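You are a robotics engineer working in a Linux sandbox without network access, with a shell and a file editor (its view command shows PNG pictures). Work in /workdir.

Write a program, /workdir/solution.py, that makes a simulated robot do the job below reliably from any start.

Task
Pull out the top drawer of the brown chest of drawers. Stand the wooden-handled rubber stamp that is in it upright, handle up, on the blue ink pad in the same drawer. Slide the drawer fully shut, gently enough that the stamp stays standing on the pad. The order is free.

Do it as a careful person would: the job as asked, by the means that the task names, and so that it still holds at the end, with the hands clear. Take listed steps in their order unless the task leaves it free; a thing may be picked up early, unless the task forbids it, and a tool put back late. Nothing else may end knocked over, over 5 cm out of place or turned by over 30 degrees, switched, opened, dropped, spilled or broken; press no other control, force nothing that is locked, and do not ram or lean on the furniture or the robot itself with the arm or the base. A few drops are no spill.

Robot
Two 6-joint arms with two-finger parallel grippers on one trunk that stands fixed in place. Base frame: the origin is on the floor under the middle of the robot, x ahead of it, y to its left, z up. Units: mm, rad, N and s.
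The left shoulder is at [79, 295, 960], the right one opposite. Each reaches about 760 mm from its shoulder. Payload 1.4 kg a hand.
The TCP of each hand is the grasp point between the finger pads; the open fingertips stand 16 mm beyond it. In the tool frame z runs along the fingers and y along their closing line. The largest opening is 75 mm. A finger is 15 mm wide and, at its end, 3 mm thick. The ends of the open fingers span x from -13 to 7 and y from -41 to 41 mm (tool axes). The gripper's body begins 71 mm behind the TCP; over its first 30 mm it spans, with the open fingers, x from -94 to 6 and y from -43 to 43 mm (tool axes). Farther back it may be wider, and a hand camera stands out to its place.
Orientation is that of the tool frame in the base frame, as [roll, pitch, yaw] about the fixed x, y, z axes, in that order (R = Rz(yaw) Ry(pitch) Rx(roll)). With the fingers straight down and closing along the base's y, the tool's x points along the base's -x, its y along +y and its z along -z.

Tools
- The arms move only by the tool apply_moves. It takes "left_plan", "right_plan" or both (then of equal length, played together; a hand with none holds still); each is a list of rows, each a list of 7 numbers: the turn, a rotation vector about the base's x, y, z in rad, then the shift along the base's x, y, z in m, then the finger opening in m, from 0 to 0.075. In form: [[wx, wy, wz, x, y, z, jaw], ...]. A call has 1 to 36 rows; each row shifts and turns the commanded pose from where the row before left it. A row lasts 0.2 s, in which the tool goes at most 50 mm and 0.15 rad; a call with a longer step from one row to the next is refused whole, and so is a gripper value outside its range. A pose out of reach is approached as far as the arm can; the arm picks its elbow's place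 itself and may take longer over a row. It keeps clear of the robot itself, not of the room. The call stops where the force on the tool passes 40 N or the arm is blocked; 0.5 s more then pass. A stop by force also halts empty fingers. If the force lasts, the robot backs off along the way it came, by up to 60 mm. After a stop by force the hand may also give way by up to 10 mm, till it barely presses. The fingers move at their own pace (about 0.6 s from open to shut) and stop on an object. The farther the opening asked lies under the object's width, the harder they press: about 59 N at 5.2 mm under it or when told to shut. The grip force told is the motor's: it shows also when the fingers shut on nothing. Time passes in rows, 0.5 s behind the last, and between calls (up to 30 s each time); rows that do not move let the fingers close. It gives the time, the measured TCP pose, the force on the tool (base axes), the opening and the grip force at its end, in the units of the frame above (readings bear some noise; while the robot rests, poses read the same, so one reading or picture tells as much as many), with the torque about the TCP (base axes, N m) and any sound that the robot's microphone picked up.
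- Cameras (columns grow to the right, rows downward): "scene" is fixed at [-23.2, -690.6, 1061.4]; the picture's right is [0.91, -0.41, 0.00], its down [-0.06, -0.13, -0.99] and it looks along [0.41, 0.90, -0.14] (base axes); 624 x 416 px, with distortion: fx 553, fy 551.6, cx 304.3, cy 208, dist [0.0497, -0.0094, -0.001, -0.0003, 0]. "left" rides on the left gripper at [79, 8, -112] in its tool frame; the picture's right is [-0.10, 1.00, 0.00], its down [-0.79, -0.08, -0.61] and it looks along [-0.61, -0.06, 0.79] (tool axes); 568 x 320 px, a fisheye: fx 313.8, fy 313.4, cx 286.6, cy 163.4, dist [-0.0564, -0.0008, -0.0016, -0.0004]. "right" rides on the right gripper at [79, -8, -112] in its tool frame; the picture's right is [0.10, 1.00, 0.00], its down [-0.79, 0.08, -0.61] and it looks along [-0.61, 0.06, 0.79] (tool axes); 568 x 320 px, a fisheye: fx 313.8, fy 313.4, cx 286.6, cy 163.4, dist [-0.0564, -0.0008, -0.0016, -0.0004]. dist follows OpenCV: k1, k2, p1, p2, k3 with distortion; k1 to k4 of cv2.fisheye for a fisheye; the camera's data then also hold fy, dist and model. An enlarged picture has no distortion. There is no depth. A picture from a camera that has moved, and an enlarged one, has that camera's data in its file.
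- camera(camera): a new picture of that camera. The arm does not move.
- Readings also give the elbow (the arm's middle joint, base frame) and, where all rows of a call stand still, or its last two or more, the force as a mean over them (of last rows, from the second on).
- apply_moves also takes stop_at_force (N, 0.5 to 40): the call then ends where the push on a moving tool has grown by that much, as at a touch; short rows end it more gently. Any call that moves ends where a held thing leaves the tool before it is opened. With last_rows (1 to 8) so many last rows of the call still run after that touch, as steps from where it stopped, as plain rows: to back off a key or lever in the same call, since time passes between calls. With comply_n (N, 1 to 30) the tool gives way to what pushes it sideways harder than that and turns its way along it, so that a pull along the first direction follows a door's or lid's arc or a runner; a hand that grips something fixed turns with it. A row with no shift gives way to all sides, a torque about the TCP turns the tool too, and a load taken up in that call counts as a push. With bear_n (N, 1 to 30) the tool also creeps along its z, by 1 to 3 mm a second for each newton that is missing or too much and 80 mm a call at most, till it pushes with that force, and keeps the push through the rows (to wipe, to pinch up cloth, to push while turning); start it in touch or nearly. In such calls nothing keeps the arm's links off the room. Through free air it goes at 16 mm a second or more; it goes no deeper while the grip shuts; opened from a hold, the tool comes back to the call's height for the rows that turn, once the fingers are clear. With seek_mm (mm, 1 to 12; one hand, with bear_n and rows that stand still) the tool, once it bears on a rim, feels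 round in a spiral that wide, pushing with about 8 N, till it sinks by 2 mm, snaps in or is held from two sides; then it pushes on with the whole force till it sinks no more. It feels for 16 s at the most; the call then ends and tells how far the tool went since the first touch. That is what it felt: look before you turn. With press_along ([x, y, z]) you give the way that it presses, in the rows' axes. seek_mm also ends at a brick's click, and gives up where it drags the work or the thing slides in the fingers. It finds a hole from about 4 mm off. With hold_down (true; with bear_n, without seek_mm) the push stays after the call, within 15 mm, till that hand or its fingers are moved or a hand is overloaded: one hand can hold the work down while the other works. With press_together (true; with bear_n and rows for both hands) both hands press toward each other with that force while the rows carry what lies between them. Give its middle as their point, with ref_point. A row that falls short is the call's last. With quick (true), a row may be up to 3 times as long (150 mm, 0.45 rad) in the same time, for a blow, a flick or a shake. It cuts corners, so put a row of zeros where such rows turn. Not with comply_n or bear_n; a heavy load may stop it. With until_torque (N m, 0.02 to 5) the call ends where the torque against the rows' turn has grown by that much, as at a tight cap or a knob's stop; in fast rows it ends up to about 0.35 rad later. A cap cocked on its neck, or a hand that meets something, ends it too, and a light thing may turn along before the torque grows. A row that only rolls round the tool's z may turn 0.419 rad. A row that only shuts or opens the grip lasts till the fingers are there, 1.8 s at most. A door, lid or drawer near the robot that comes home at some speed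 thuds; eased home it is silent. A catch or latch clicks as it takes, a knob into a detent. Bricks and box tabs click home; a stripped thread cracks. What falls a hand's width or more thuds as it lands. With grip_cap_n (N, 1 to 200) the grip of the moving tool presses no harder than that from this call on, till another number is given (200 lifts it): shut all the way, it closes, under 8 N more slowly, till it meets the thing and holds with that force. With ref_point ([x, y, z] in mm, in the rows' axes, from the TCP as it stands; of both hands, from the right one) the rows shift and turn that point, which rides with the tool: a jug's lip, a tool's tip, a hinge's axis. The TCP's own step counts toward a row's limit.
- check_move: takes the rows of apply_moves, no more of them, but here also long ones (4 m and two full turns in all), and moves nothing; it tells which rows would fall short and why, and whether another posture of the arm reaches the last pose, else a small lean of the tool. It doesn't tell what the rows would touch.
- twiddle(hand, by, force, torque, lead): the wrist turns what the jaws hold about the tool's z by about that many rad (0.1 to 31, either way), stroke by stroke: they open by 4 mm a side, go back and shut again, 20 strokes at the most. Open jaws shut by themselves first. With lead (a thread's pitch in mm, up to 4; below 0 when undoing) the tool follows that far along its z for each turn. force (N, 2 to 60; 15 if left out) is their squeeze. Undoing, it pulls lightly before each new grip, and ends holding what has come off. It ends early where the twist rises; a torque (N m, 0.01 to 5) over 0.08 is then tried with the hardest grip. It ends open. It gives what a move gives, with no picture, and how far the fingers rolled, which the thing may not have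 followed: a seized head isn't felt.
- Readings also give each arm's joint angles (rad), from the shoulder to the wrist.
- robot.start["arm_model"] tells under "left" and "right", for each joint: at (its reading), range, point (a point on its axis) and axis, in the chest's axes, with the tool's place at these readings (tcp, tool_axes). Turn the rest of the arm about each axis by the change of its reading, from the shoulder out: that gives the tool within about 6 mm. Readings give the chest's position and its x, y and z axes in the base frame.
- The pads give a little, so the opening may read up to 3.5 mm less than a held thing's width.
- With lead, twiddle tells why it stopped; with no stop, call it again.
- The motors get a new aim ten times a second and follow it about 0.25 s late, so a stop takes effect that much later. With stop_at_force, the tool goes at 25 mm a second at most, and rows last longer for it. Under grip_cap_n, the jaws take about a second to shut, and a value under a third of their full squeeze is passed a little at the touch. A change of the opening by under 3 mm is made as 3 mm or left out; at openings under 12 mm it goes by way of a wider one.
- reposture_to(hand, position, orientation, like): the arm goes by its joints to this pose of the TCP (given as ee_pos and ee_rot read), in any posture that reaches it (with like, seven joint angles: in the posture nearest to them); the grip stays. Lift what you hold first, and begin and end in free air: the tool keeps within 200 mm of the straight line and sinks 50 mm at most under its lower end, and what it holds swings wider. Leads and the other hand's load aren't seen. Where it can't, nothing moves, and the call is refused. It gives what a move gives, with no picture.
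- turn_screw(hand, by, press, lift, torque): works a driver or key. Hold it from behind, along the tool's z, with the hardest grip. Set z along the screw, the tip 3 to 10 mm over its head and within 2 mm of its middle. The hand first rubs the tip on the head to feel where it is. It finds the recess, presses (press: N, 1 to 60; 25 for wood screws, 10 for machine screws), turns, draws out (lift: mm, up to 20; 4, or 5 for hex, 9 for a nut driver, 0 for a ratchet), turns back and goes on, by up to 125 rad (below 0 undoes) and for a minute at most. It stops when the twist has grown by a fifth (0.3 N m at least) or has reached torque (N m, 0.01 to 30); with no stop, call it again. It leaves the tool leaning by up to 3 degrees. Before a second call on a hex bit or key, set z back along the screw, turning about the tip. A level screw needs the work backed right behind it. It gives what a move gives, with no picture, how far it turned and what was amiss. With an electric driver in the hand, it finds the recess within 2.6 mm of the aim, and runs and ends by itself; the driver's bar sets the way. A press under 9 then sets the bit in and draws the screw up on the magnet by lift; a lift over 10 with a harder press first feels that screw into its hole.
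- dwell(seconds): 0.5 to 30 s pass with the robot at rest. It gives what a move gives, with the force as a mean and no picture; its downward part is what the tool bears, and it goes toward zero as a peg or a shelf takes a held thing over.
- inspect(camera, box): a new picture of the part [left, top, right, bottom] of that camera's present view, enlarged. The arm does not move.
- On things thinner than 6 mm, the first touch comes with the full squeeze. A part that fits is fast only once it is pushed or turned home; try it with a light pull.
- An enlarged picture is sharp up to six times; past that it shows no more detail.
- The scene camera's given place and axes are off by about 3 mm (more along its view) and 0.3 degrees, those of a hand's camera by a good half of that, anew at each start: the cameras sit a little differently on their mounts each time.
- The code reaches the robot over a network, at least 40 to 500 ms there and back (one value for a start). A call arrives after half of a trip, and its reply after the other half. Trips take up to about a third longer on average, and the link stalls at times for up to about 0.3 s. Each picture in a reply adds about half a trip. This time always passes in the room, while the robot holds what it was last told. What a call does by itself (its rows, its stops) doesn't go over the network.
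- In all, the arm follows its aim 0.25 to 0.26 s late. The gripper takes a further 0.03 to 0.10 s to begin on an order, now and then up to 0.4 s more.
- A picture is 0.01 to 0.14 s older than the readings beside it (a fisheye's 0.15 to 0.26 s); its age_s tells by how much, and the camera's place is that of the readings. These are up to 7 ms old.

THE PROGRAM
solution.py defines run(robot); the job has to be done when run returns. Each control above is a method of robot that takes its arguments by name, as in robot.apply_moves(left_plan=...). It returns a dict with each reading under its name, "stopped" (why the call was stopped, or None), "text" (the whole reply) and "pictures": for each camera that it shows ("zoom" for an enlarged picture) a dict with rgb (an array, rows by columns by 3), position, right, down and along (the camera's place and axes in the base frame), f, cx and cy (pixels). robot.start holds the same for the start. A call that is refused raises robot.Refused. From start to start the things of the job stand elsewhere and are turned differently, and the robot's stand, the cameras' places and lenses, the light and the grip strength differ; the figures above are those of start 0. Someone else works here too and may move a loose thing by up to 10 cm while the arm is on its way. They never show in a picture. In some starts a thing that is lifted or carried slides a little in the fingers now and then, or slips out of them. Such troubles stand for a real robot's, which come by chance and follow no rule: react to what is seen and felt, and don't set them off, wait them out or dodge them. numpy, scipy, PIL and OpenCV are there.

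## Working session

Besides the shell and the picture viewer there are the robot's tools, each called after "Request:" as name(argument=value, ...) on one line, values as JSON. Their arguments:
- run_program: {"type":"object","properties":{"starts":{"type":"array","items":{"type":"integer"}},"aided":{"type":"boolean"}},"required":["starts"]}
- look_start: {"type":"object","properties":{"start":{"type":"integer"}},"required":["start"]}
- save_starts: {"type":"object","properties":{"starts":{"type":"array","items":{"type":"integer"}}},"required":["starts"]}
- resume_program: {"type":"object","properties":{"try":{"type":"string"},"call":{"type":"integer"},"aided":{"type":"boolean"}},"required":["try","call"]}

Start 0 reads:
clock: 0.0
left_ee_pos: [324.5, 226.4, 948.9]
left_ee_rot: [3.129, 0.0, 3.142]
left_force: [-0.8, 0.4, 0.2]
left_torque: [0.03, -0.02, -0.01]
left_grip_width: 74.9
left_grasp_force: 0.0
left_joint angles: [0.241, 0.18, 0.0, 1.752, 1.213, 1.583, 0.241]
left_elbow: [126.1, 284.0, 1220.2]
right_ee_pos: [268.0, -53.0, 1005.6]
right_ee_rot: [-3.142, 0.005, -3.141]
right_force: [-0.2, -1.2, 0.0]
right_torque: [-0.02, -0.01, 0.0]
right_grip_width: 74.9
right_grasp_force: 0.1
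right_joint angles: [0.777, 0.318, 0.0, 1.354, 1.466, 1.574, 0.777]
right_elbow: [133.1, -227.9, 1210.9]
chest position: [0.0, 0.1, 960.0]
chest axes: [[1.0, -0.0002, 0.0], [0.0002, 1.0, 0.0], [0.0, 0.0, 1.0]]
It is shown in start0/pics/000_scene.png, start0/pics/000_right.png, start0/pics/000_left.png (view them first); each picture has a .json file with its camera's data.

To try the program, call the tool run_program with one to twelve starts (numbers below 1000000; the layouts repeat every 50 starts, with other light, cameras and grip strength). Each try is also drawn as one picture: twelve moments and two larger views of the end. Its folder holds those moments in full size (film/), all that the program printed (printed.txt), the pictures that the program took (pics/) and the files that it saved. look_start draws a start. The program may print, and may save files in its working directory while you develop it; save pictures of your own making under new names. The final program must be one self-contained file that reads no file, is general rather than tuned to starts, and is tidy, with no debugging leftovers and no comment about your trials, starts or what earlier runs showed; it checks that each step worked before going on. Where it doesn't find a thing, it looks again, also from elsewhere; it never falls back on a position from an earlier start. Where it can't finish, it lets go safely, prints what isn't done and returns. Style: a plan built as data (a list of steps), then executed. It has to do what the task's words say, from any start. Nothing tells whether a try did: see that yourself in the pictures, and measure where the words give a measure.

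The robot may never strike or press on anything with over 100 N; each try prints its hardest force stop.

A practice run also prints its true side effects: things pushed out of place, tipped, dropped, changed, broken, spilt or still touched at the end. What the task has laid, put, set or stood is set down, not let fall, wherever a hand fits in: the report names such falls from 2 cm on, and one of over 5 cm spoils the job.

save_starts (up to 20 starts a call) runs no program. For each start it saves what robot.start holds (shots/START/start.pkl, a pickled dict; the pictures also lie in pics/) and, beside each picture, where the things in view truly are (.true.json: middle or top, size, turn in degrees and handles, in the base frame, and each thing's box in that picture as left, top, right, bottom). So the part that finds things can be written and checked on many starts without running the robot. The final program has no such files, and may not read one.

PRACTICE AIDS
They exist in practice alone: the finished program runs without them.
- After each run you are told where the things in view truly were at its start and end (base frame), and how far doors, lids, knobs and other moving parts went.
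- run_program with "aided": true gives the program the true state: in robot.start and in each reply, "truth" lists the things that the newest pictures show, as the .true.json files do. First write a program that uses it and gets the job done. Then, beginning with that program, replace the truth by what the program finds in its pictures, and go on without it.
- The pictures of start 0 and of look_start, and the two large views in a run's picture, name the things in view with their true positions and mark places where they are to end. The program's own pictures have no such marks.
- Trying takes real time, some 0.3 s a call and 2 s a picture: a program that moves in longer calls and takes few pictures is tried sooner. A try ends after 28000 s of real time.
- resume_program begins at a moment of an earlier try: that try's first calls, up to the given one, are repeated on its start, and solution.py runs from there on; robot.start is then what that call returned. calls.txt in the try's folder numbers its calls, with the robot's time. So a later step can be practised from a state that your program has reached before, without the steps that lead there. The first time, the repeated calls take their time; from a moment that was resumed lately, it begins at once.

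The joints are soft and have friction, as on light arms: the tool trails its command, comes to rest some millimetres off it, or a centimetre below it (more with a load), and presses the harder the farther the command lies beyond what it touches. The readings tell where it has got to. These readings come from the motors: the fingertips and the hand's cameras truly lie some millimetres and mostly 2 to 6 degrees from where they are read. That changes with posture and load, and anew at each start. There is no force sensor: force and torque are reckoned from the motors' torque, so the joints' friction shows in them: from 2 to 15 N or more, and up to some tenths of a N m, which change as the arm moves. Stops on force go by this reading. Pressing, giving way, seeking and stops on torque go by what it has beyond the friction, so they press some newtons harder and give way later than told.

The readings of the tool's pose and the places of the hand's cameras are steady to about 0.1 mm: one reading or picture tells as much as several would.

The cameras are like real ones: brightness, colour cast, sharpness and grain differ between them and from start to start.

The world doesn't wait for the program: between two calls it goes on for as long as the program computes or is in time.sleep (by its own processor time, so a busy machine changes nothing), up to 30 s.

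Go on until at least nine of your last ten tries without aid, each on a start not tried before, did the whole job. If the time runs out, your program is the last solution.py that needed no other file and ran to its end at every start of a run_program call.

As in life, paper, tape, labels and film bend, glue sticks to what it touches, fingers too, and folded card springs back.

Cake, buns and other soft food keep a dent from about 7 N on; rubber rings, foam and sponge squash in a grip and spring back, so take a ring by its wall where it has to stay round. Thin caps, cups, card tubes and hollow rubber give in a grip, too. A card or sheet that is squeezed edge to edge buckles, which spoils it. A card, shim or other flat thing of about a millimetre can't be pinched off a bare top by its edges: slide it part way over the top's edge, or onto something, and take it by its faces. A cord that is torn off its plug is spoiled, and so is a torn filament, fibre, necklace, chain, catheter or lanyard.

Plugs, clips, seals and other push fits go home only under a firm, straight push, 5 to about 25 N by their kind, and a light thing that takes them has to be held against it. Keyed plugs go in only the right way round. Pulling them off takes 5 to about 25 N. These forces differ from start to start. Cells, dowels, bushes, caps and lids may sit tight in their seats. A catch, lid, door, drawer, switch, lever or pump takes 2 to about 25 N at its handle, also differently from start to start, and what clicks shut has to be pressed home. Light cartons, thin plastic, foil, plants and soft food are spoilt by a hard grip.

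```bash
cd /workdir; ls -laR . | head -50; cat start0/pics/*.json; nproc; python3 --version
```

```text
.:
total 16
drwxr-xr-x  4 agent agent 4096 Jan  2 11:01 .
drwxr-xr-x 22 root  root  4096 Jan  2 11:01 ..
drwxr-xr-x  2 agent agent 4096 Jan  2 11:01 pics
drwxr-xr-x  3 agent agent 4096 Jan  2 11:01 start0

./pics:
total 8
drwxr-xr-x 2 agent agent 4096 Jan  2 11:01 .
drwxr-xr-x 4 agent agent 4096 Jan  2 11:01 ..

./start0:
total 12
drwxr-xr-x 3 agent agent 4096 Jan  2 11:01 .
drwxr-xr-x 4 agent agent 4096 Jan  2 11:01 ..
drwxr-xr-x 2 agent agent 4096 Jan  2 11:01 pics

./start0/pics:
total 948
drwxr-xr-x 2 agent agent   4096 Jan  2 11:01 .
drwxr-xr-x 3 agent agent   4096 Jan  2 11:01 ..
-rw-r--r-- 1 agent agent    275 Jan  1  1970 000_left.json
-rw-r--r-- 1 agent agent 242236 Jan  1  1970 000_left.png
-rw-r--r-- 1 agent agent    276 Jan  1  1970 000_right.json
-rw-r--r-- 1 agent agent 303636 Jan  1  1970 000_right.png
-rw-r--r-- 1 agent agent    274 Jan  1  1970 000_scene.json
-rw-r--r-- 1 agent agent 395151 Jan  1  1970 000_scene.png
{"position": [245.1, 233.6, 1060.2], "right": [0.0968, 0.9952, 0.0113], "down": [0.787, -0.0835, 0.6113], "along": [0.6093, -0.0503, -0.7914], "f": 313.8, "cx": 286.6, "cy": 163.4, "fy": 313.4, "dist": [-0.0564, -0.0008, -0.0016, -0.0004], "model": "fisheye", "age_s": 0.189}{"position": [187.9, -60.6, 1118.1], "right": [-0.0973, 0.9953, -0.0017], "down": [0.7838, 0.0776, 0.6162], "along": [0.6134, 0.0586, -0.7876], "f": 313.8, "cx": 286.6, "cy": 163.4, "fy": 313.4, "dist": [-0.0564, -0.0008, -0.0016, -0.0004], "model": "fisheye", "age_s": 0.219}{"position": [-23.2, -690.6, 1061.4], "right": [0.9114, -0.4116, 0.0], "down": [-0.059, -0.1307, -0.9897], "along": [0.4073, 0.902, -0.1434], "f": 553.0, "cx": 304.3, "cy": 208.0, "fy": 551.6, "dist":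 [0.0497, -0.0094, -0.001, -0.0003, 0], "model": "radial", "age_s": 0.078}2
Python 3.13.15
```

View /workdir/start0/pics/000_scene.png

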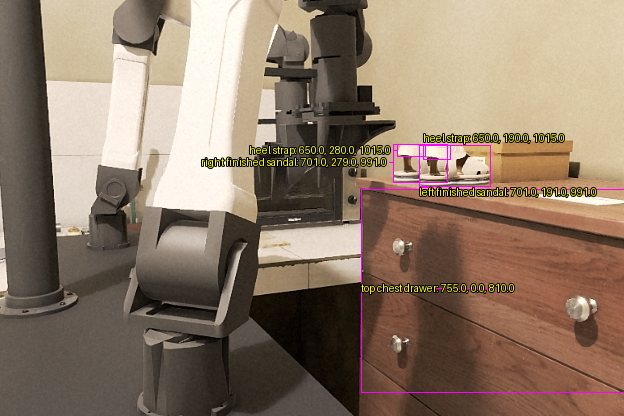

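View /workdir/start0/pics/000_right.png

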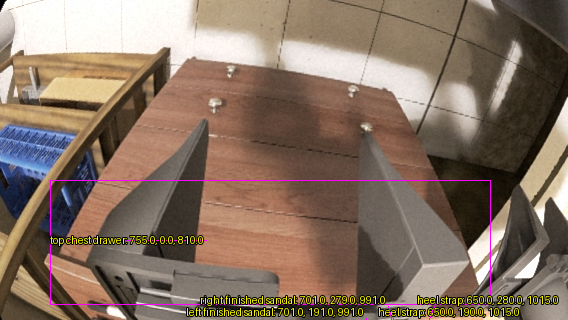

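View /workdir/start0/pics/000_left.png

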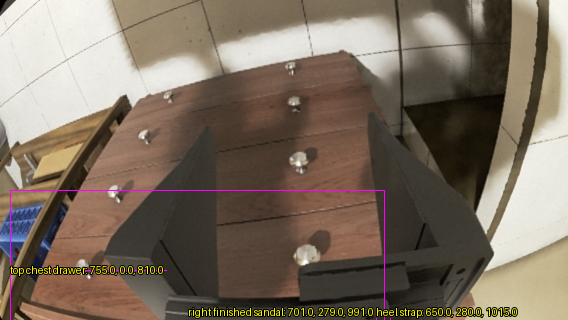

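Request:
save_starts(starts=[0,1,2,3,4,5,6,7,8,9,10,11,12,13,14,15,16,17,18,19])

```text
shots/0: start.pkl, pics/000_scene.true.json, pics/000_right.true.json, pics/000_left.true.json
shots/1: start.pkl, pics/000_scene.true.json, pics/000_right.true.json, pics/000_left.true.json
shots/2: start.pkl, pics/000_scene.true.json, pics/000_right.true.json, pics/000_left.true.json
shots/3: start.pkl, pics/000_scene.true.json, pics/000_right.true.json, pics/000_left.true.json
shots/4: start.pkl, pics/000_scene.true.json, pics/000_right.true.json, pics/000_left.true.json
shots/5: start.pkl, pics/000_scene.true.json, pics/000_right.true.json, pics/000_left.true.json
shots/6: start.pkl, pics/000_scene.true.json, pics/000_right.true.json, pics/000_left.true.json
shots/7: start.pkl, pics/000_scene.true.json, pics/000_right.true.json, pics/000_left.true.json
shots/8: start.pkl, pics/000_scene.true.json, pics/000_right.true.json, pics/000_left.true.json
shots/9: start.pkl, pics/000_scene.true.json, pics/000_right.true.json, pics/000_left.true.json
shots/10: start.pkl, pics/000_scene.true.json, pics/000_right.true.json, pics/000_left.true.json
shots/11: start.pkl, pics/000_scene.true.json, pics/000_right.true.json, pics/000_left.true.json
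shots/12: start.pkl, pics/000_scene.true.json, pics/000_right.true.json, pics/000_left.true.json
shots/13: start.pkl, pics/000_scene.true.json, pics/000_right.true.json, pics/000_left.true.json
shots/14: start.pkl, pics/000_scene.true.json, pics/000_right.true.json, pics/000_left.true.json
shots/15: start.pkl, pics/000_scene.true.json, pics/000_right.true.json, pics/000_left.true.json
shots/16: start.pkl, pics/000_scene.true.json, pics/000_right.true.json, pics/000_left.true.json
shots/17: start.pkl, pics/000_scene.true.json, pics/000_right.true.json, pics/000_left.true.json
shots/18: start.pkl, pics/000_scene.true.json, pics/000_right.true.json, pics/000_left.true.json
shots/19: start.pkl, pics/000_scene.true.json, pics/000_right.true.json, pics/000_left.true.json
```

Request:
look_start(start=1)

```text
clock: 0.0
left_ee_pos: [360.4, 230.9, 949.5]
left_ee_rot: [-3.14, 0.0, 3.141]
left_force: [-0.8, 0.4, 0.0]
left_torque: [0.01, 0.01, -0.01]
left_grip_width: 74.9
left_grasp_force: 0.0
left_joint angles: [0.197, 0.307, 0.0, 1.59, 1.244, 1.569, 0.197]
left_elbow: [158.0, 279.9, 1212.1]
right_ee_pos: [267.7, -54.3, 1000.5]
right_ee_rot: [-3.14, 0.003, -3.141]
right_force: [-0.2, 0.6, 0.0]
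right_torque: [-0.02, 0.0, -0.04]
right_grip_width: 74.9
right_grasp_force: 0.0
right_joint angles: [0.775, 0.312, 0.0, 1.381, 1.447, 1.574, 0.775]
right_elbow: [132.0, -228.9, 1211.0]
chest position: [-0.0, -0.1, 960.1]
chest axes: [[1.0, -0.0002, 0.0], [0.0002, 1.0, 0.0], [0.0, 0.0, 1.0]]
pictures: runs/002_start1/pics/000_scene.png, runs/002_start1/pics/000_right.png, runs/002_start1/pics/000_left.png
```

```bash
cd /workdir; ls -R shots/0; cat shots/0/pics/*.true.json; python3 -c "
import pickle
s=pickle.load(open('shots/0/start.pkl','rb'))
for k,v in s.items():
    if k=='pictures':
        for c,p in v.items(): print(c,{a:(b if a!='rgb' else b.shape) for a,b in p.items()})
    else: print(k,repr(v))
"
```

```text
shots/0:
pics
start.pkl

shots/0/pics:
000_left.json
000_left.png
000_left.true.json
000_right.json
000_right.png
000_right.true.json
000_scene.json
000_scene.png
000_scene.true.json
{"time_s": 0.0, "things": [{"name": "top chest drawer", "centre": [755.0, 0.0, 810.0], "handles": [[585.0, 201.0, 831.0], [585.0, -201.0, 831.0]], "moves": "slides", "axis": [-1.0, 0.0, 0.0], "now": 0.0, "shut_open": [0.0, 343.0], "box": [10, 190, 384, 353]}, {"name": "heel strap", "centre": [650.0, 190.0, 1015.0], "handles": [[666.0, 210.0, 1016.0]], "moves": "turns", "axis": [0.0, 0.0, 1.0], "pivot": [670.0, 165.0, 1009.0], "now": 0.0, "shut_open": [0.0, 150.0]}, {"name": "heel strap", "centre": [650.0, 280.0, 1015.0], "handles": [[666.0, 259.0, 1016.0]], "moves": "turns", "axis": [0.0, 0.0, -1.0], "pivot": [670.0, 304.0, 1009.0], "now": 0.0, "shut_open": [0.0, 150.0], "box": [376, 375, 405, 398]}, {"name": "left finished sandal", "centre": [701.0, 191.0, 991.0], "size": [153.0, 73.0, 82.0], "yaw": 0.0, "tilt": 0, "foot_top_z": [950.0, 1032.0]}, {"name": "right finished sandal",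 "centre": [701.0, 279.0, 991.0], "size": [153.0, 73.0, 82.0], "yaw": 0.0, "tilt": 0, "foot_top_z": [950.0, 1032.0], "box": [380, 360, 410, 400]}]}{"time_s": 0.0, "things": [{"name": "top chest drawer", "centre": [755.0, 0.0, 810.0], "handles": [[585.0, 201.0, 831.0], [585.0, -201.0, 831.0]], "moves": "slides", "axis": [-1.0, 0.0, 0.0], "now": 0.0, "shut_open": [0.0, 343.0], "box": [50, 180, 490, 304]}, {"name": "heel strap", "centre": [650.0, 190.0, 1015.0], "handles": [[666.0, 210.0, 1016.0]], "moves": "turns", "axis": [0.0, 0.0, 1.0], "pivot": [670.0, 165.0, 1009.0], "now": 0.0, "shut_open": [0.0, 150.0], "box": [378, 358, 409, 379]}, {"name": "heel strap", "centre": [650.0, 280.0, 1015.0], "handles": [[666.0, 259.0, 1016.0]], "moves": "turns", "axis": [0.0, 0.0, -1.0], "pivot": [670.0, 304.0, 1009.0], "now": 0.0, "shut_open": [0.0, 150.0], "box": [417, 351, 452, 374]}, {"name": "left finished sandal", "centre": [701.0, 191.0, 991.0], "size": [153.0, 73.0, 82.0], "yaw": 0.0, "tilt": 0, "foot_top_z": [950.0, 1032.0], "box": [370, 345, 410, 383]}, {"name": "right finished sandal", "centre": [701.0, 279.0, 991.0], "size": [153.0, 73.0, 82.0], "yaw": 0.0, "tilt": 0, "foot_top_z": [950.0, 1032.0], "box": [392, 322, 456, 382]}]}{"time_s": 0.0, "things": [{"name": "top chest drawer", "centre": [755.0, 0.0, 810.0], "handles": [[585.0, 201.0, 831.0], [585.0, -201.0, 831.0]], "moves": "slides", "axis": [-1.0, 0.0, 0.0], "now": 0.0, "shut_open": [0.0, 343.0], "box": [361, 189, 626, 392]}, {"name": "heel strap", "centre": [650.0, 190.0, 1015.0], "handles": [[666.0, 210.0, 1016.0]], "moves": "turns", "axis": [0.0, 0.0, 1.0], "pivot": [670.0, 165.0, 1009.0], "now": 0.0, "shut_open": [0.0, 150.0], "box": [423, 145, 450, 159]}, {"name": "heel strap", "centre": [650.0, 280.0, 1015.0],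 "handles": [[666.0, 259.0, 1016.0]], "moves": "turns", "axis": [0.0, 0.0, -1.0], "pivot": [670.0, 304.0, 1009.0], "now": 0.0, "shut_open": [0.0, 150.0], "box": [397, 144, 425, 156]}, {"name": "left finished sandal", "centre": [701.0, 191.0, 991.0], "size": [153.0, 73.0, 82.0], "yaw": 0.0, "tilt": 0, "foot_top_z": [950.0, 1032.0], "box": [419, 145, 490, 186]}, {"name": "right finished sandal", "centre": [701.0, 279.0, 991.0], "size": [153.0, 73.0, 82.0], "yaw": 0.0, "tilt": 0, "foot_top_z": [950.0, 1032.0], "box": [393, 144, 447, 182]}]}stopped None
text 'clock: 0.0\nleft_ee_pos: [324.5, 226.4, 948.9]\nleft_ee_rot: [3.129, 0.0, 3.142]\nleft_force: [-0.8, 0.4, 0.2]\nleft_torque: [0.03, -0.02, -0.01]\nleft_grip_width: 74.9\nleft_grasp_force: 0.0\nleft_joint angles: [0.241, 0.18, 0.0, 1.752, 1.213, 1.583, 0.241]\nleft_elbow: [126.1, 284.0, 1220.2]\nright_ee_pos: [268.0, -53.0, 1005.6]\nright_ee_rot: [-3.142, 0.005, -3.141]\nright_force: [-0.2, -1.2, 0.0]\nright_torque: [-0.02, -0.01, 0.0]\nright_grip_width: 74.9\nright_grasp_force: 0.1\nright_joint angles: [0.777, 0.318, 0.0, 1.354, 1.466, 1.574, 0.777]\nright_elbow: [133.1, -227.9, 1210.9]\nchest position: [0.0, 0.1, 960.0]\nchest axes: [[1.0, -0.0002, 0.0], [0.0002, 1.0, 0.0], [0.0, 0.0, 1.0]]'
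clock 0.0
left_ee_pos [324.5, 226.4, 948.9]
left_ee_rot [3.129, 0.0, 3.142]
left_force [-0.8, 0.4, 0.2]
left_torque [0.03, -0.02, -0.01]
left_grip_width 74.9
left_grasp_force 0.0
left_joint angles [0.241, 0.18, 0.0, 1.752, 1.213, 1.583, 0.241]
left_elbow [126.1, 284.0, 1220.2]
right_ee_pos [268.0, -53.0, 1005.6]
right_ee_rot [-3.142, 0.005, -3.141]
right_force [-0.2, -1.2, 0.0]
right_torque [-0.02, -0.01, 0.0]
right_grip_width 74.9
right_grasp_force 0.1
right_joint angles [0.777, 0.318, 0.0, 1.354, 1.466, 1.574, 0.777]
right_elbow [133.1, -227.9, 1210.9]
chest position [0.0, 0.1, 960.0]
chest axes [[1.0, -0.0002, 0.0], [0.0002, 1.0, 0.0], [0.0, 0.0, 1.0]]
scene {'position': array([ -23.2, -690.6, 1061.4]), 'right': array([ 0.9114, -0.4116,  0.    ]), 'down': array([-0.059 , -0.1307, -0.9897]), 'along': array([ 0.4073,  0.902 , -0.1434]), 'f': 553.0, 'cx': 304.3, 'cy': 208.0, 'fy': 551.6, 'dist': array([ 0.0497, -0.0094, -0.001 , -0.0003,  0.    ]), 'model': 'radial', 'age_s': 0.078, 'rgb': (416, 624, 3)}
right {'position': array([ 187.9,  -60.6, 1118.1]), 'right': array([-0.0973,  0.9953, -0.0017]), 'down': array([0.7838, 0.0776, 0.6162]), 'along': array([ 0.6134,  0.0586, -0.7876]), 'f': 313.8, 'cx': 286.6, 'cy': 163.4, 'fy': 313.4, 'dist': array([-0.0564, -0.0008, -0.0016, -0.0004]), 'model': 'fisheye', 'age_s': 0.219, 'rgb': (320, 568, 3)}
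left {'position': array([ 245.1,  233.6, 1060.2]), 'right': array([0.0968, 0.9952, 0.0113]), 'down': array([ 0.787 , -0.0835,  0.6113]), 'along': array([ 0.6093, -0.0503, -0.7914]), 'f': 313.8, 'cx': 286.6, 'cy': 163.4, 'fy': 313.4, 'dist': array([-0.0564, -0.0008, -0.0016, -0.0004]), 'model': 'fisheye', 'age_s': 0.189, 'rgb': (320, 568, 3)}
arm_model {'left': {'at': [0.24033, 0.18064, 0.0, 1.75179, 1.21248, 1.58319, 0.24103], 'range': [[-2.58309, 3.01942], [-1.53589, 2.05949], [0.0, 0.0], [0.03491, 3.05433], [-1.53589, 1.53589], [0.03491, 3.10669], [-2.05949, 2.05949]], 'point': [[60.0, 300.0, -40.9], [79.4, 295.2, 0.0], [79.4, 295.2, 0.0], [125.5, 283.9, 259.7], [368.7, 224.3, 229.2], [406.8, 215.0, 155.0], [368.4, 224.9, 119.9]], 'axis': [[0.0, 0.0, -1.0], [0.2381, 0.9713, 0.0], [0.0, 0.0, 0.0], [0.2381, 0.9713, 0.0], [0.2381, 0.9713, 0.0], [0.9712, -0.2381, -0.0032], [0.0001, -0.0129, 0.9999]], 'slides': [False, False, False, False, False, False, False], 'tcp': [324.4, 226.5, -11.1], 'tool_axes': [[-1.0, -0.0007, 0.0001], [-0.0007, 0.9999, 0.0129], [-0.0001, 0.0129, -0.9999]]}, 'right': {'at': [0.77685, 0.31748, 0.0, 1.35403, 1.46643, 1.57376, 0.77702], 'range': [[-2.58309, 3.01942], [-1.53589, 2.05949], [0.0, 0.0], [0.03491, 3.05433], [-1.53589, 1.53589], [0.03491, 3.10669], [-2.05949, 2.05949]], 'point': [[60.0, -300.0, -40.9], [74.2, -286.0, 0.0], [74.2, -286.0, 0.0], [133.0, -228.2, 250.8], [311.2, -53.1, 285.9], [339.6, -25.2, 212.0], [311.5, -52.9, 176.6]], 'axis': [[0.0, 0.0, 1.0], [-0.701, 0.7132, 0.0], [0.0, 0.0, 0.0], [-0.701, 0.7132, 0.0], [-0.701, 0.7132, 0.0], [-0.7132, -0.701, -0.0037], [0.0047, 0.0005, -1.0]], 'slides': [False, False, False, False, False, False, False], 'tcp': [268.2, -52.8, 45.4], 'tool_axes': [[-1.0, 0.0003, -0.0047], [0.0003, 1.0, 0.0005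], [0.0047, 0.0005, -1.0]]}}
```

Request:
save_starts(starts=[20,21,22,23,24,25,26,27,28,29])

```text
shots/20: start.pkl, pics/000_scene.true.json, pics/000_right.true.json, pics/000_left.true.json
shots/21: start.pkl, pics/000_scene.true.json, pics/000_right.true.json, pics/000_left.true.json
shots/22: start.pkl, pics/000_scene.true.json, pics/000_right.true.json, pics/000_left.true.json
shots/23: start.pkl, pics/000_scene.true.json, pics/000_right.true.json, pics/000_left.true.json
shots/24: start.pkl, pics/000_scene.true.json, pics/000_right.true.json, pics/000_left.true.json
shots/25: start.pkl, pics/000_scene.true.json, pics/000_right.true.json, pics/000_left.true.json
shots/26: start.pkl, pics/000_scene.true.json, pics/000_right.true.json, pics/000_left.true.json
shots/27: start.pkl, pics/000_scene.true.json, pics/000_right.true.json, pics/000_left.true.json
shots/28: start.pkl, pics/000_scene.true.json, pics/000_right.true.json, pics/000_left.true.json
shots/29: start.pkl, pics/000_scene.true.json, pics/000_right.true.json, pics/000_left.true.json
```

```bash
cd /workdir; python3 -c "
import pickle,json,numpy as np
from PIL import Image, ImageDraw
for i in range(30):
    s=pickle.load(open(f'shots/{i}/start.pkl','rb'))
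    names={}
    for c in ['scene','left','right']:
        t=json.load(open(f'shots/{i}/pics/000_{c}.true.json'))
        for th in t['things']: names[th['name']]=th
    d=names.get('top chest drawer')
    print(i,d['centre'],d['handles'],d['axis'],d['now'],d['shut_open'],[ (n,names[n]['centre']) for n in names if n!='top chest drawer' and 'strap' not in n], s['left_ee_pos'],s['right_ee_pos'],s['scene']['position'])
for k in range(3):
  W=Image.new('RGB',(624*3,416*4))
  for j in range(10):
    i=k*10+j
    im=Image.open(f'shots/{i}/pics/000_scene.png').convert('RGB'); ImageDraw.Draw(im).text((5,5),str(i),fill='red')
    W.paste(im,((j%3)*624,(j//3)*416))
  W.save(f'pics/scenes{k}.png')
"
```

```text
Traceback (most recent call last):
  File "<string>", line 11, in <module>
    print(i,d['centre'],d['handles'],d['axis'],d['now'],d['shut_open'],[ (n,names[n]['centre']) for n in names if n!='top chest drawer' and 'strap' not in n], s['left_ee_pos'],s['right_ee_pos'],s['scene']['position'])
                                                                                                                                                                                                  ~^^^^^^^^^
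KeyError: 'scene'
```

View /workdir/pics/scenes0.png

```text
The path /workdir/pics/scenes0.png does not exist. Please provide a valid path.
```

```bash
cd /workdir; python3 -c "
import pickle,json,numpy as np
from PIL import Image, ImageDraw
for i in range(30):
    s=pickle.load(open(f'shots/{i}/start.pkl','rb'))
    names={}
    for c in ['scene','left','right']:
        t=json.load(open(f'shots/{i}/pics/000_{c}.true.json'))
        for th in t['things']: names[th['name']]=th
    d=names.get('top chest drawer')
    print(i,d['centre'],d['handles'],d['axis'],d['now'],d['shut_open'],[ (n,names[n]['centre']) for n in names if n!='top chest drawer' and 'strap' not in n], s['left_ee_pos'],s['right_ee_pos'],s['pictures']['scene']['position'])
for k in range(3):
  W=Image.new('RGB',(624*3,416*4))
  for j in range(10):
    i=k*10+j
    im=Image.open(f'shots/{i}/pics/000_scene.png').convert('RGB'); ImageDraw.Draw(im).text((5,5),str(i),fill='red')
    W.paste(im,((j%3)*624,(j//3)*416))
  W.save(f'pics/scenes{k}.png')
"
```

```text
0 [755.0, 0.0, 810.0] [[585.0, 201.0, 831.0], [585.0, -201.0, 831.0]] [-1.0, 0.0, 0.0] 0.0 [0.0, 343.0] [('left finished sandal', [701.0, 191.0, 991.0]), ('right finished sandal', [701.0, 279.0, 991.0])] [324.5, 226.4, 948.9] [268.0, -53.0, 1005.6] [ -23.2 -690.6 1061.4]
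1 [805.0, -50.0, 810.0] [[635.0, 151.0, 831.0], [635.0, -251.0, 831.0]] [-1.0, 0.0, 0.0] 0.0 [0.0, 343.0] [('right finished sandal', [751.0, 229.0, 991.0]), ('left finished sandal', [751.0, 141.0, 991.0])] [360.4, 230.9, 949.5] [267.7, -54.3, 1000.5] [ 270.6 -680.  1248.1]
2 [805.0, 0.0, 810.0] [[635.0, 201.0, 831.0], [635.0, -201.0, 831.0]] [-1.0, 0.0, 0.0] 0.0 [0.0, 343.0] [] [297.4, 257.7, 1026.4] [272.3, -9.7, 974.9] [ 646.7 -711.9 1114.7]
3 [755.0, -50.0, 810.0] [[585.0, 151.0, 831.0], [585.0, -251.0, 831.0]] [-1.0, 0.0, 0.0] 0.0 [0.0, 343.0] [('right finished sandal', [701.0, 229.0, 991.0]), ('left finished sandal', [701.0, 141.0, 991.0])] [279.4, 182.9, 1001.6] [270.7, -39.3, 949.7] [ 563.8  961.8 1134.8]
4 [710.0, -710.0, 810.0] [[733.0, -448.0, 831.0], [448.0, -733.0, 831.0]] [-0.71, 0.71, 0.0] 0.0 [0.0, 343.0] [('marker pen', [467.0, -849.0, 959.0])] [273.4, -14.9, 951.1] [185.7, -629.5, 951.5] [1131.4  228.4 1120. ]
5 [710.0, -215.0, 810.0] [[733.0, 47.0, 831.0], [448.0, -238.0, 831.0]] [-0.71, 0.71, 0.0] 0.0 [0.0, 343.0] [('marker pen', [467.0, -354.0, 959.0]), ('index card', [629.0, -247.0, 951.0]), ('kitchen scale tare button', [494.0, -473.0, 969.0])] [254.9, 94.6, 1000.8] [259.4, -86.8, 999.0] [ 705.4  761.  1144.6]
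6 [755.0, -100.0, 810.0] [[585.0, 101.0, 831.0], [585.0, -301.0, 831.0]] [-1.0, 0.0, 0.0] 0.0 [0.0, 343.0] [('left finished sandal', [701.0, 91.0, 991.0]), ('right finished sandal', [701.0, 179.0, 991.0]), ('index card', [720.0, -180.0, 951.0])] [315.6, 106.2, 974.0] [311.4, -114.3, 949.6] [  63.9 -842.7 1086.2]
7 [755.0, 0.0, 810.0] [[585.0, 201.0, 831.0], [585.0, -201.0, 831.0]] [-1.0, 0.0, 0.0] 0.0 [0.0, 343.0] [('right finished sandal', [701.0, 279.0, 991.0]), ('left finished sandal', [701.0, 191.0, 991.0])] [357.4, 334.9, 949.5] [269.1, -38.5, 950.0] [ 603.8  962.6 1090.3]
8 [705.0, -50.0, 810.0] [[535.0, 151.0, 831.0], [535.0, -251.0, 831.0]] [-1.0, 0.0, 0.0] 0.0 [0.0, 343.0] [('left finished sandal', [650.0, 141.0, 991.0]), ('right finished sandal', [650.0, 229.0, 991.0]), ('index card', [670.0, -130.0, 951.0])] [276.3, 184.7, 1019.6] [270.4, -40.9, 949.9] [  67.9  783.  1262.6]
9 [805.0, 0.0, 810.0] [[635.0, 201.0, 831.0], [635.0, -201.0, 831.0]] [-1.0, 0.0, 0.0] 0.0 [0.0, 343.0] [] [276.3, 279.8, 1012.7] [270.8, -37.9, 949.7] [ 504.7 -684.4 1078.5]
10 [755.0, -100.0, 810.0] [[585.0, 101.0, 831.0], [585.0, -301.0, 831.0]] [-1.0, 0.0, 0.0] 0.0 [0.0, 343.0] [('left finished sandal', [701.0, 91.0, 991.0]), ('right finished sandal', [701.0, 179.0, 991.0]), ('index card', [720.0, -180.0, 951.0]), ('marker pen', [680.0, -370.0, 959.0])] [305.1, 131.7, 948.4] [296.6, -153.1, 974.9] [ 355.8 -908.4 1107.8]
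11 [755.0, -50.0, 810.0] [[585.0, 151.0, 831.0], [585.0, -251.0, 831.0]] [-1.0, 0.0, 0.0] 0.0 [0.0, 343.0] [('right finished sandal', [701.0, 229.0, 991.0]), ('left finished sandal', [701.0, 141.0, 991.0]), ('index card', [720.0, -130.0, 951.0]), ('marker pen', [680.0, -320.0, 959.0])] [361.7, 217.4, 949.4] [324.9, -77.6, 949.8] [ 279.7 -743.3 1117.6]
12 [805.0, 0.0, 810.0] [[635.0, 201.0, 831.0], [635.0, -201.0, 831.0]] [-1.0, 0.0, 0.0] 0.0 [0.0, 343.0] [('right finished sandal', [751.0, 279.0, 991.0])] [305.5, 248.3, 949.3] [269.9, -44.2, 983.5] [ 567.6 -656.8 1221.4]
13 [705.0, -100.0, 810.0] [[535.0, 101.0, 831.0], [535.0, -301.0, 831.0]] [-1.0, 0.0, 0.0] 0.0 [0.0, 343.0] [('right finished sandal', [651.0, 179.0, 991.0]), ('left finished sandal', [651.0, 91.0, 991.0]), ('index card', [670.0, -180.0, 951.0])] [338.3, 205.2, 949.6] [263.7, -64.5, 971.9] [  18.4 -702.8 1201.2]
14 [705.0, 0.0, 810.0] [[535.0, 201.0, 831.0], [535.0, -201.0, 831.0]] [-1.0, 0.0, 0.0] 0.0 [0.0, 343.0] [('left finished sandal', [651.0, 191.0, 991.0]), ('right finished sandal', [651.0, 279.0, 991.0]), ('index card', [670.0, -80.0, 951.0]), ('marker pen', [630.0, -270.0, 959.0])] [291.2, 161.6, 990.6] [267.0, -56.6, 972.8] [ 188.3 -780.8 1294.2]
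15 [805.0, -50.0, 810.0] [[635.0, 151.0, 831.0], [635.0, -251.0, 831.0]] [-1.0, 0.0, 0.0] 0.0 [0.0, 343.0] [('right finished sandal', [751.0, 229.0, 991.0]), ('left finished sandal', [751.0, 141.0, 991.0])] [339.4, 201.5, 949.4] [269.4, -42.6, 976.7] [ 405.1  914.5 1193.6]
16 [705.0, 0.0, 810.0] [[535.0, 201.0, 831.0], [535.0, -201.0, 831.0]] [-1.0, 0.0, 0.0] 0.0 [0.0, 343.0] [('right finished sandal', [651.0, 279.0, 991.0]), ('left finished sandal', [651.0, 191.0, 991.0]), ('index card', [670.0, -80.0, 951.0])] [358.7, 353.6, 949.4] [271.4, 16.2, 950.0] [-139.2  749.3 1233.7]
17 [805.0, 100.0, 810.0] [[635.0, 301.0, 831.0], [635.0, -101.0, 831.0]] [-1.0, 0.0, 0.0] 0.0 [0.0, 343.0] [] [273.3, 285.1, 1010.8] [269.7, -30.6, 950.5] [  26.8  787.2 1255. ]
18 [710.0, -215.0, 810.0] [[733.0, 47.0, 831.0], [448.0, -238.0, 831.0]] [-0.71, 0.71, 0.0] 0.0 [0.0, 343.0] [('marker pen', [467.0, -354.0, 959.0]), ('index card', [629.0, -247.0, 951.0]), ('kitchen scale tare button', [494.0, -473.0, 969.0])] [312.6, 114.4, 973.3] [314.3, -108.9, 950.0] [1034.9  654.1 1088.6]
19 [755.0, -100.0, 810.0] [[585.0, 101.0, 831.0], [585.0, -301.0, 831.0]] [-1.0, 0.0, 0.0] 0.0 [0.0, 343.0] [('index card', [720.0, -180.0, 951.0]), ('right finished sandal', [700.0, 179.0, 991.0]), ('left finished sandal', [700.0, 91.0, 991.0])] [288.6, 167.2, 1006.1] [321.0, -87.0, 950.2] [ 554.   809.1 1289.6]
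20 [755.0, 0.0, 810.0] [[585.0, 201.0, 831.0], [585.0, -201.0, 831.0]] [-1.0, 0.0, 0.0] 0.0 [0.0, 343.0] [('index card', [720.0, -80.0, 951.0]), ('marker pen', [680.0, -270.0, 959.0]), ('left finished sandal', [700.0, 191.0, 991.0]), ('right finished sandal', [700.0, 279.0, 991.0])] [279.9, 181.8, 1019.7] [323.3, -76.7, 949.8] [ 144.6  844.7 1097.6]
21 [755.0, -50.0, 810.0] [[585.0, 151.0, 831.0], [585.0, -251.0, 831.0]] [-1.0, 0.0, 0.0] 0.0 [0.0, 343.0] [('right finished sandal', [701.0, 229.0, 991.0]), ('left finished sandal', [701.0, 141.0, 991.0])] [339.2, 200.4, 949.5] [267.3, -56.2, 949.8] [  57.1 -684.  1106.4]
22 [705.0, -100.0, 810.0] [[535.0, 101.0, 831.0], [535.0, -301.0, 831.0]] [-1.0, 0.0, 0.0] 0.0 [0.0, 343.0] [('right finished sandal', [651.0, 179.0, 991.0]), ('left finished sandal', [651.0, 91.0, 991.0]), ('index card', [670.0, -180.0, 951.0]), ('marker pen', [630.0, -370.0, 959.0])] [332.5, 215.2, 982.0] [323.3, -76.6, 949.9] [  85.3 -721.1 1164.2]
23 [805.0, -100.0, 810.0] [[635.0, 101.0, 831.0], [635.0, -301.0, 831.0]] [-1.0, 0.0, 0.0] 0.0 [0.0, 343.0] [('right finished sandal', [751.0, 179.0, 991.0]), ('left finished sandal', [751.0, 91.0, 991.0])] [350.0, 184.1, 950.2] [305.4, -131.6, 1000.1] [ 549.2 -826.9 1263.7]
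24 [705.0, -100.0, 810.0] [[535.0, 101.0, 831.0], [535.0, -301.0, 831.0]] [-1.0, 0.0, 0.0] 0.0 [0.0, 343.0] [('right finished sandal', [651.0, 179.0, 991.0]), ('left finished sandal', [651.0, 91.0, 991.0]), ('index card', [670.0, -180.0, 951.0]), ('marker pen', [630.0, -370.0, 959.0])] [359.1, 157.0, 949.9] [313.1, -114.0, 949.7] [ 248.5 -826.2 1244.9]
25 [705.0, 0.0, 810.0] [[535.0, 201.0, 831.0], [535.0, -201.0, 831.0]] [-1.0, 0.0, 0.0] 0.0 [0.0, 343.0] [('right finished sandal', [651.0, 279.0, 991.0]), ('left finished sandal', [651.0, 191.0, 991.0]), ('index card', [670.0, -80.0, 951.0]), ('marker pen', [630.0, -270.0, 959.0])] [353.0, 266.2, 949.8] [260.9, -82.8, 994.5] [ 131.1 -719.4 1222.8]
26 [805.0, -50.0, 810.0] [[635.0, 151.0, 831.0], [635.0, -251.0, 831.0]] [-1.0, 0.0, 0.0] 0.0 [0.0, 343.0] [('right finished sandal', [751.0, 229.0, 991.0]), ('left finished sandal', [751.0, 141.0, 991.0])] [325.1, 223.2, 948.8] [269.8, -44.7, 1002.0] [ 607.5  915.6 1168.2]
27 [755.0, 0.0, 810.0] [[585.0, 201.0, 831.0], [585.0, -201.0, 831.0]] [-1.0, 0.0, 0.0] 0.0 [0.0, 343.0] [('right finished sandal', [701.0, 279.0, 991.0]), ('left finished sandal', [701.0, 191.0, 991.0]), ('index card', [720.0, -80.0, 951.0]), ('marker pen', [680.0, -270.0, 959.0])] [342.6, 247.8, 976.3] [325.5, -74.4, 950.0] [-390.5  855.4 1217.3]
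28 [755.0, -100.0, 810.0] [[585.0, 101.0, 831.0], [585.0, -301.0, 831.0]] [-1.0, 0.0, 0.0] 0.0 [0.0, 343.0] [('right finished sandal', [701.0, 179.0, 991.0]), ('left finished sandal', [701.0, 91.0, 991.0])] [292.9, 263.1, 948.6] [264.2, -67.7, 977.5] [ 279.4 -723.8 1065.8]
29 [755.0, -50.0, 810.0] [[585.0, 151.0, 831.0], [585.0, -251.0, 831.0]] [-1.0, 0.0, 0.0] 0.0 [0.0, 343.0] [('right finished sandal', [701.0, 229.0, 991.0]), ('left finished sandal', [701.0, 141.0, 991.0]), ('index card', [720.0, -130.0, 951.0]), ('marker pen', [680.0, -320.0, 959.0])] [341.6, 198.2, 949.6] [318.7, -101.6, 950.0] [ 547.4 -789.  1163.3]
```

View /workdir/pics/scenes0.png

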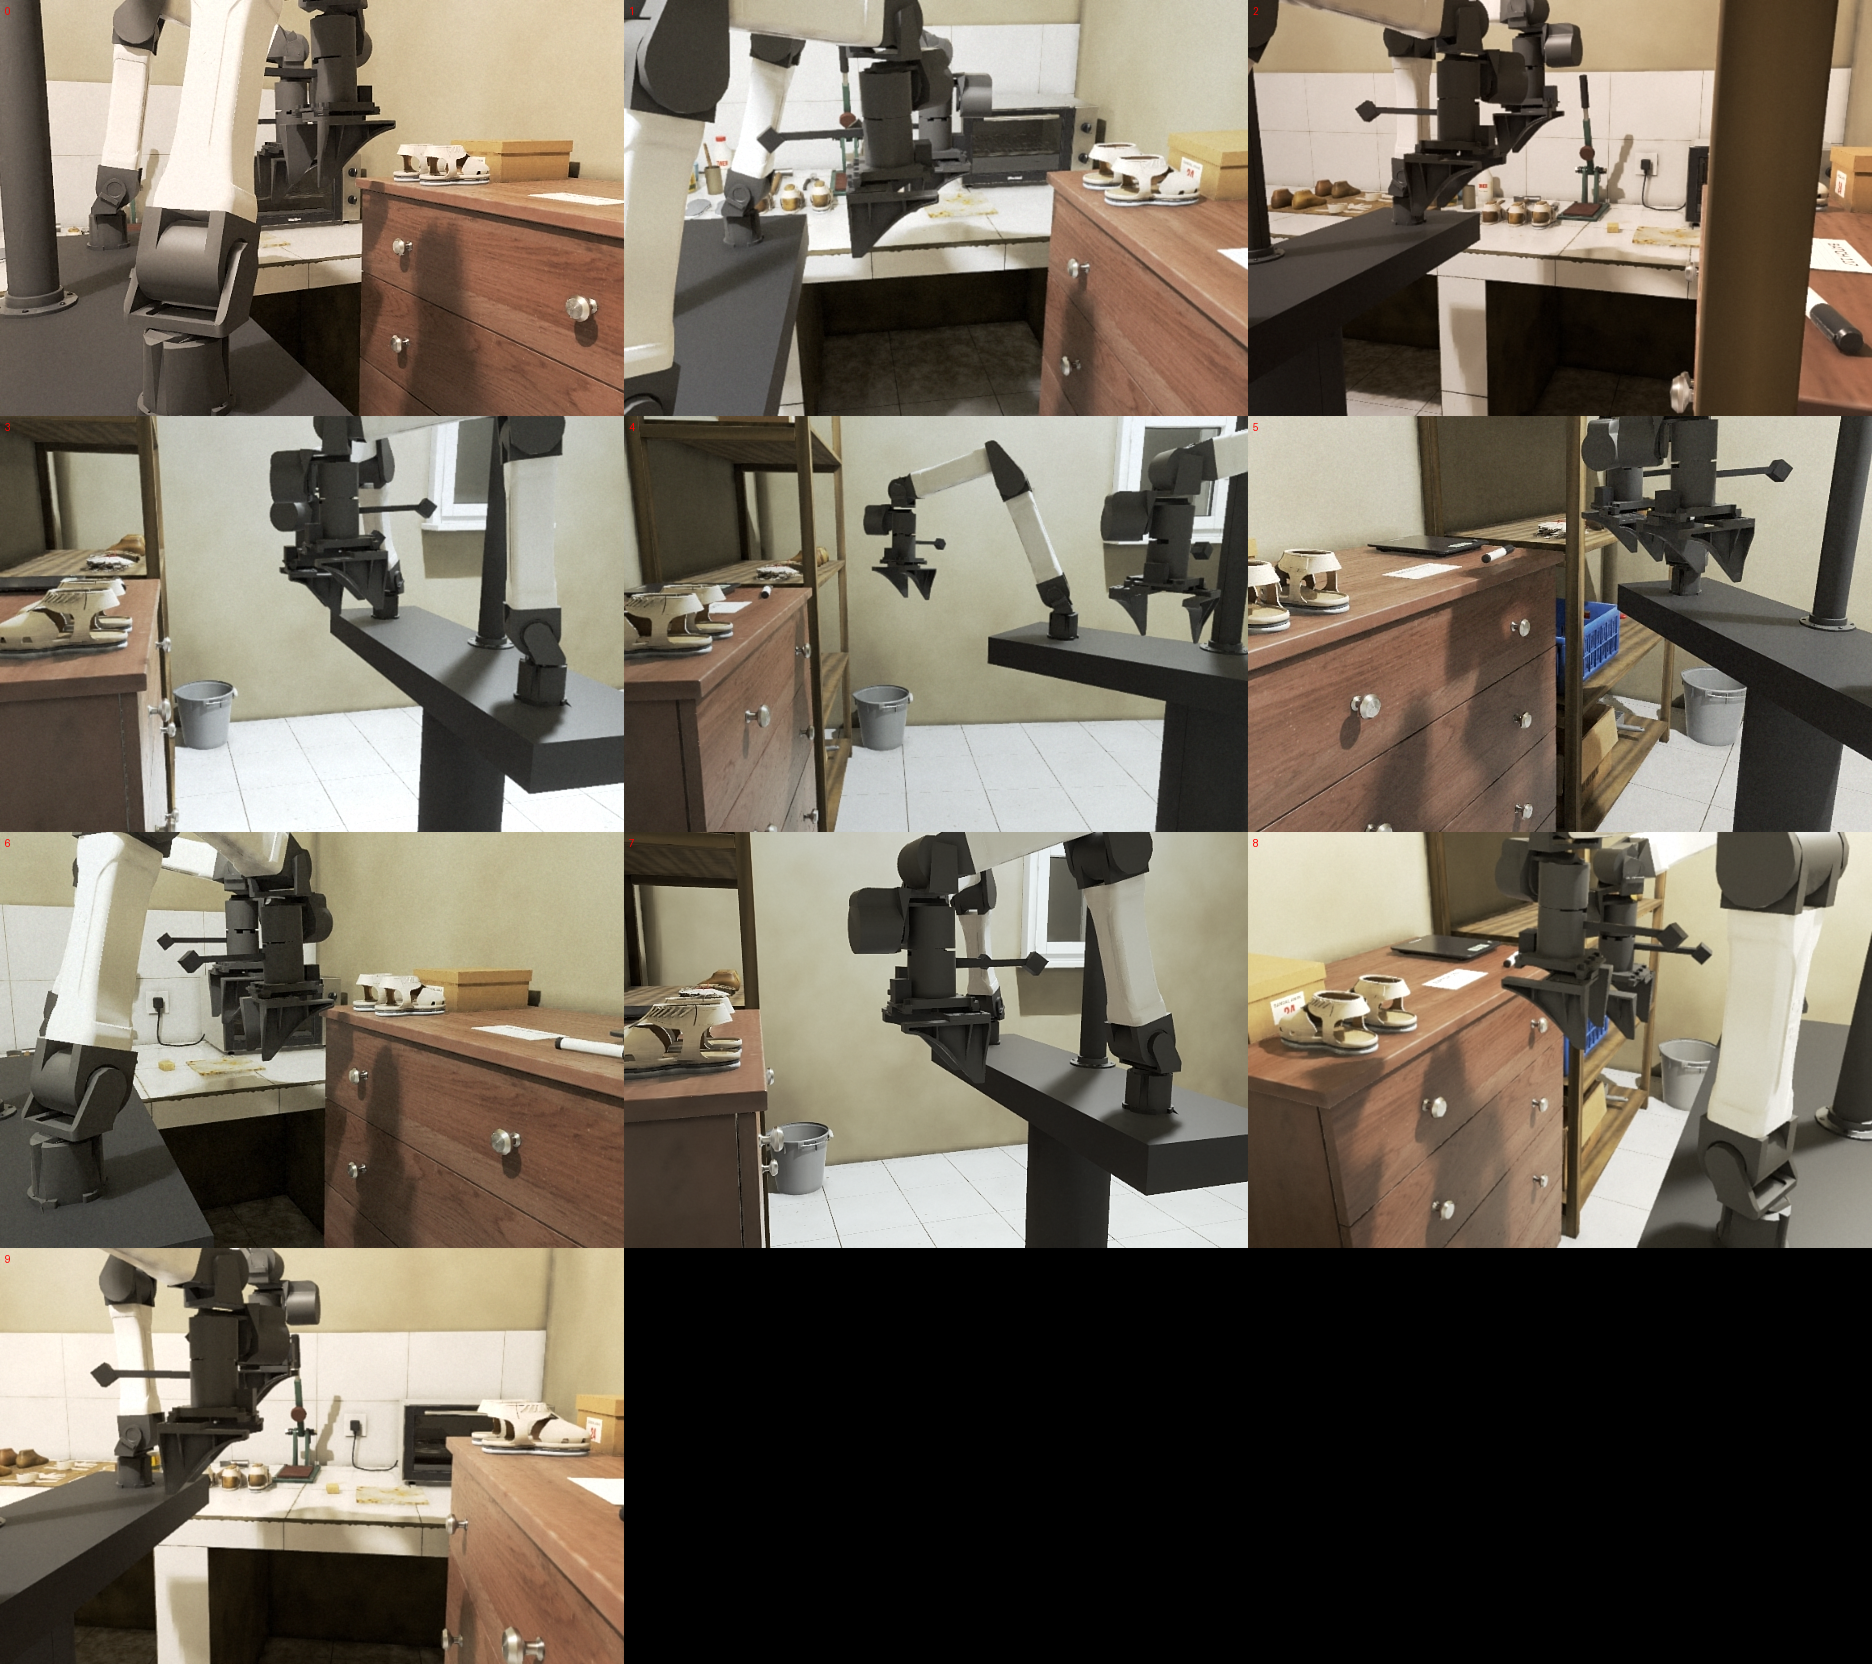

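```bash
cd /workdir; python3 -c "
from PIL import Image, ImageDraw
L=[1,4,5,8,13,17]
W=Image.new('RGB',(568*3,320*4))
for j,i in enumerate(L):
  for k,c in enumerate(['left','right']):
    im=Image.open(f'shots/{i}/pics/000_{c}.png').convert('RGB').rotate(180); ImageDraw.Draw(im).text((5,5),f'{i} {c}',fill='red')
    W.paste(im,((j%3)*568,((j//3)*2+k)*320))
W.save(f'pics/hands.png')
"
```

```text
(no output)
```

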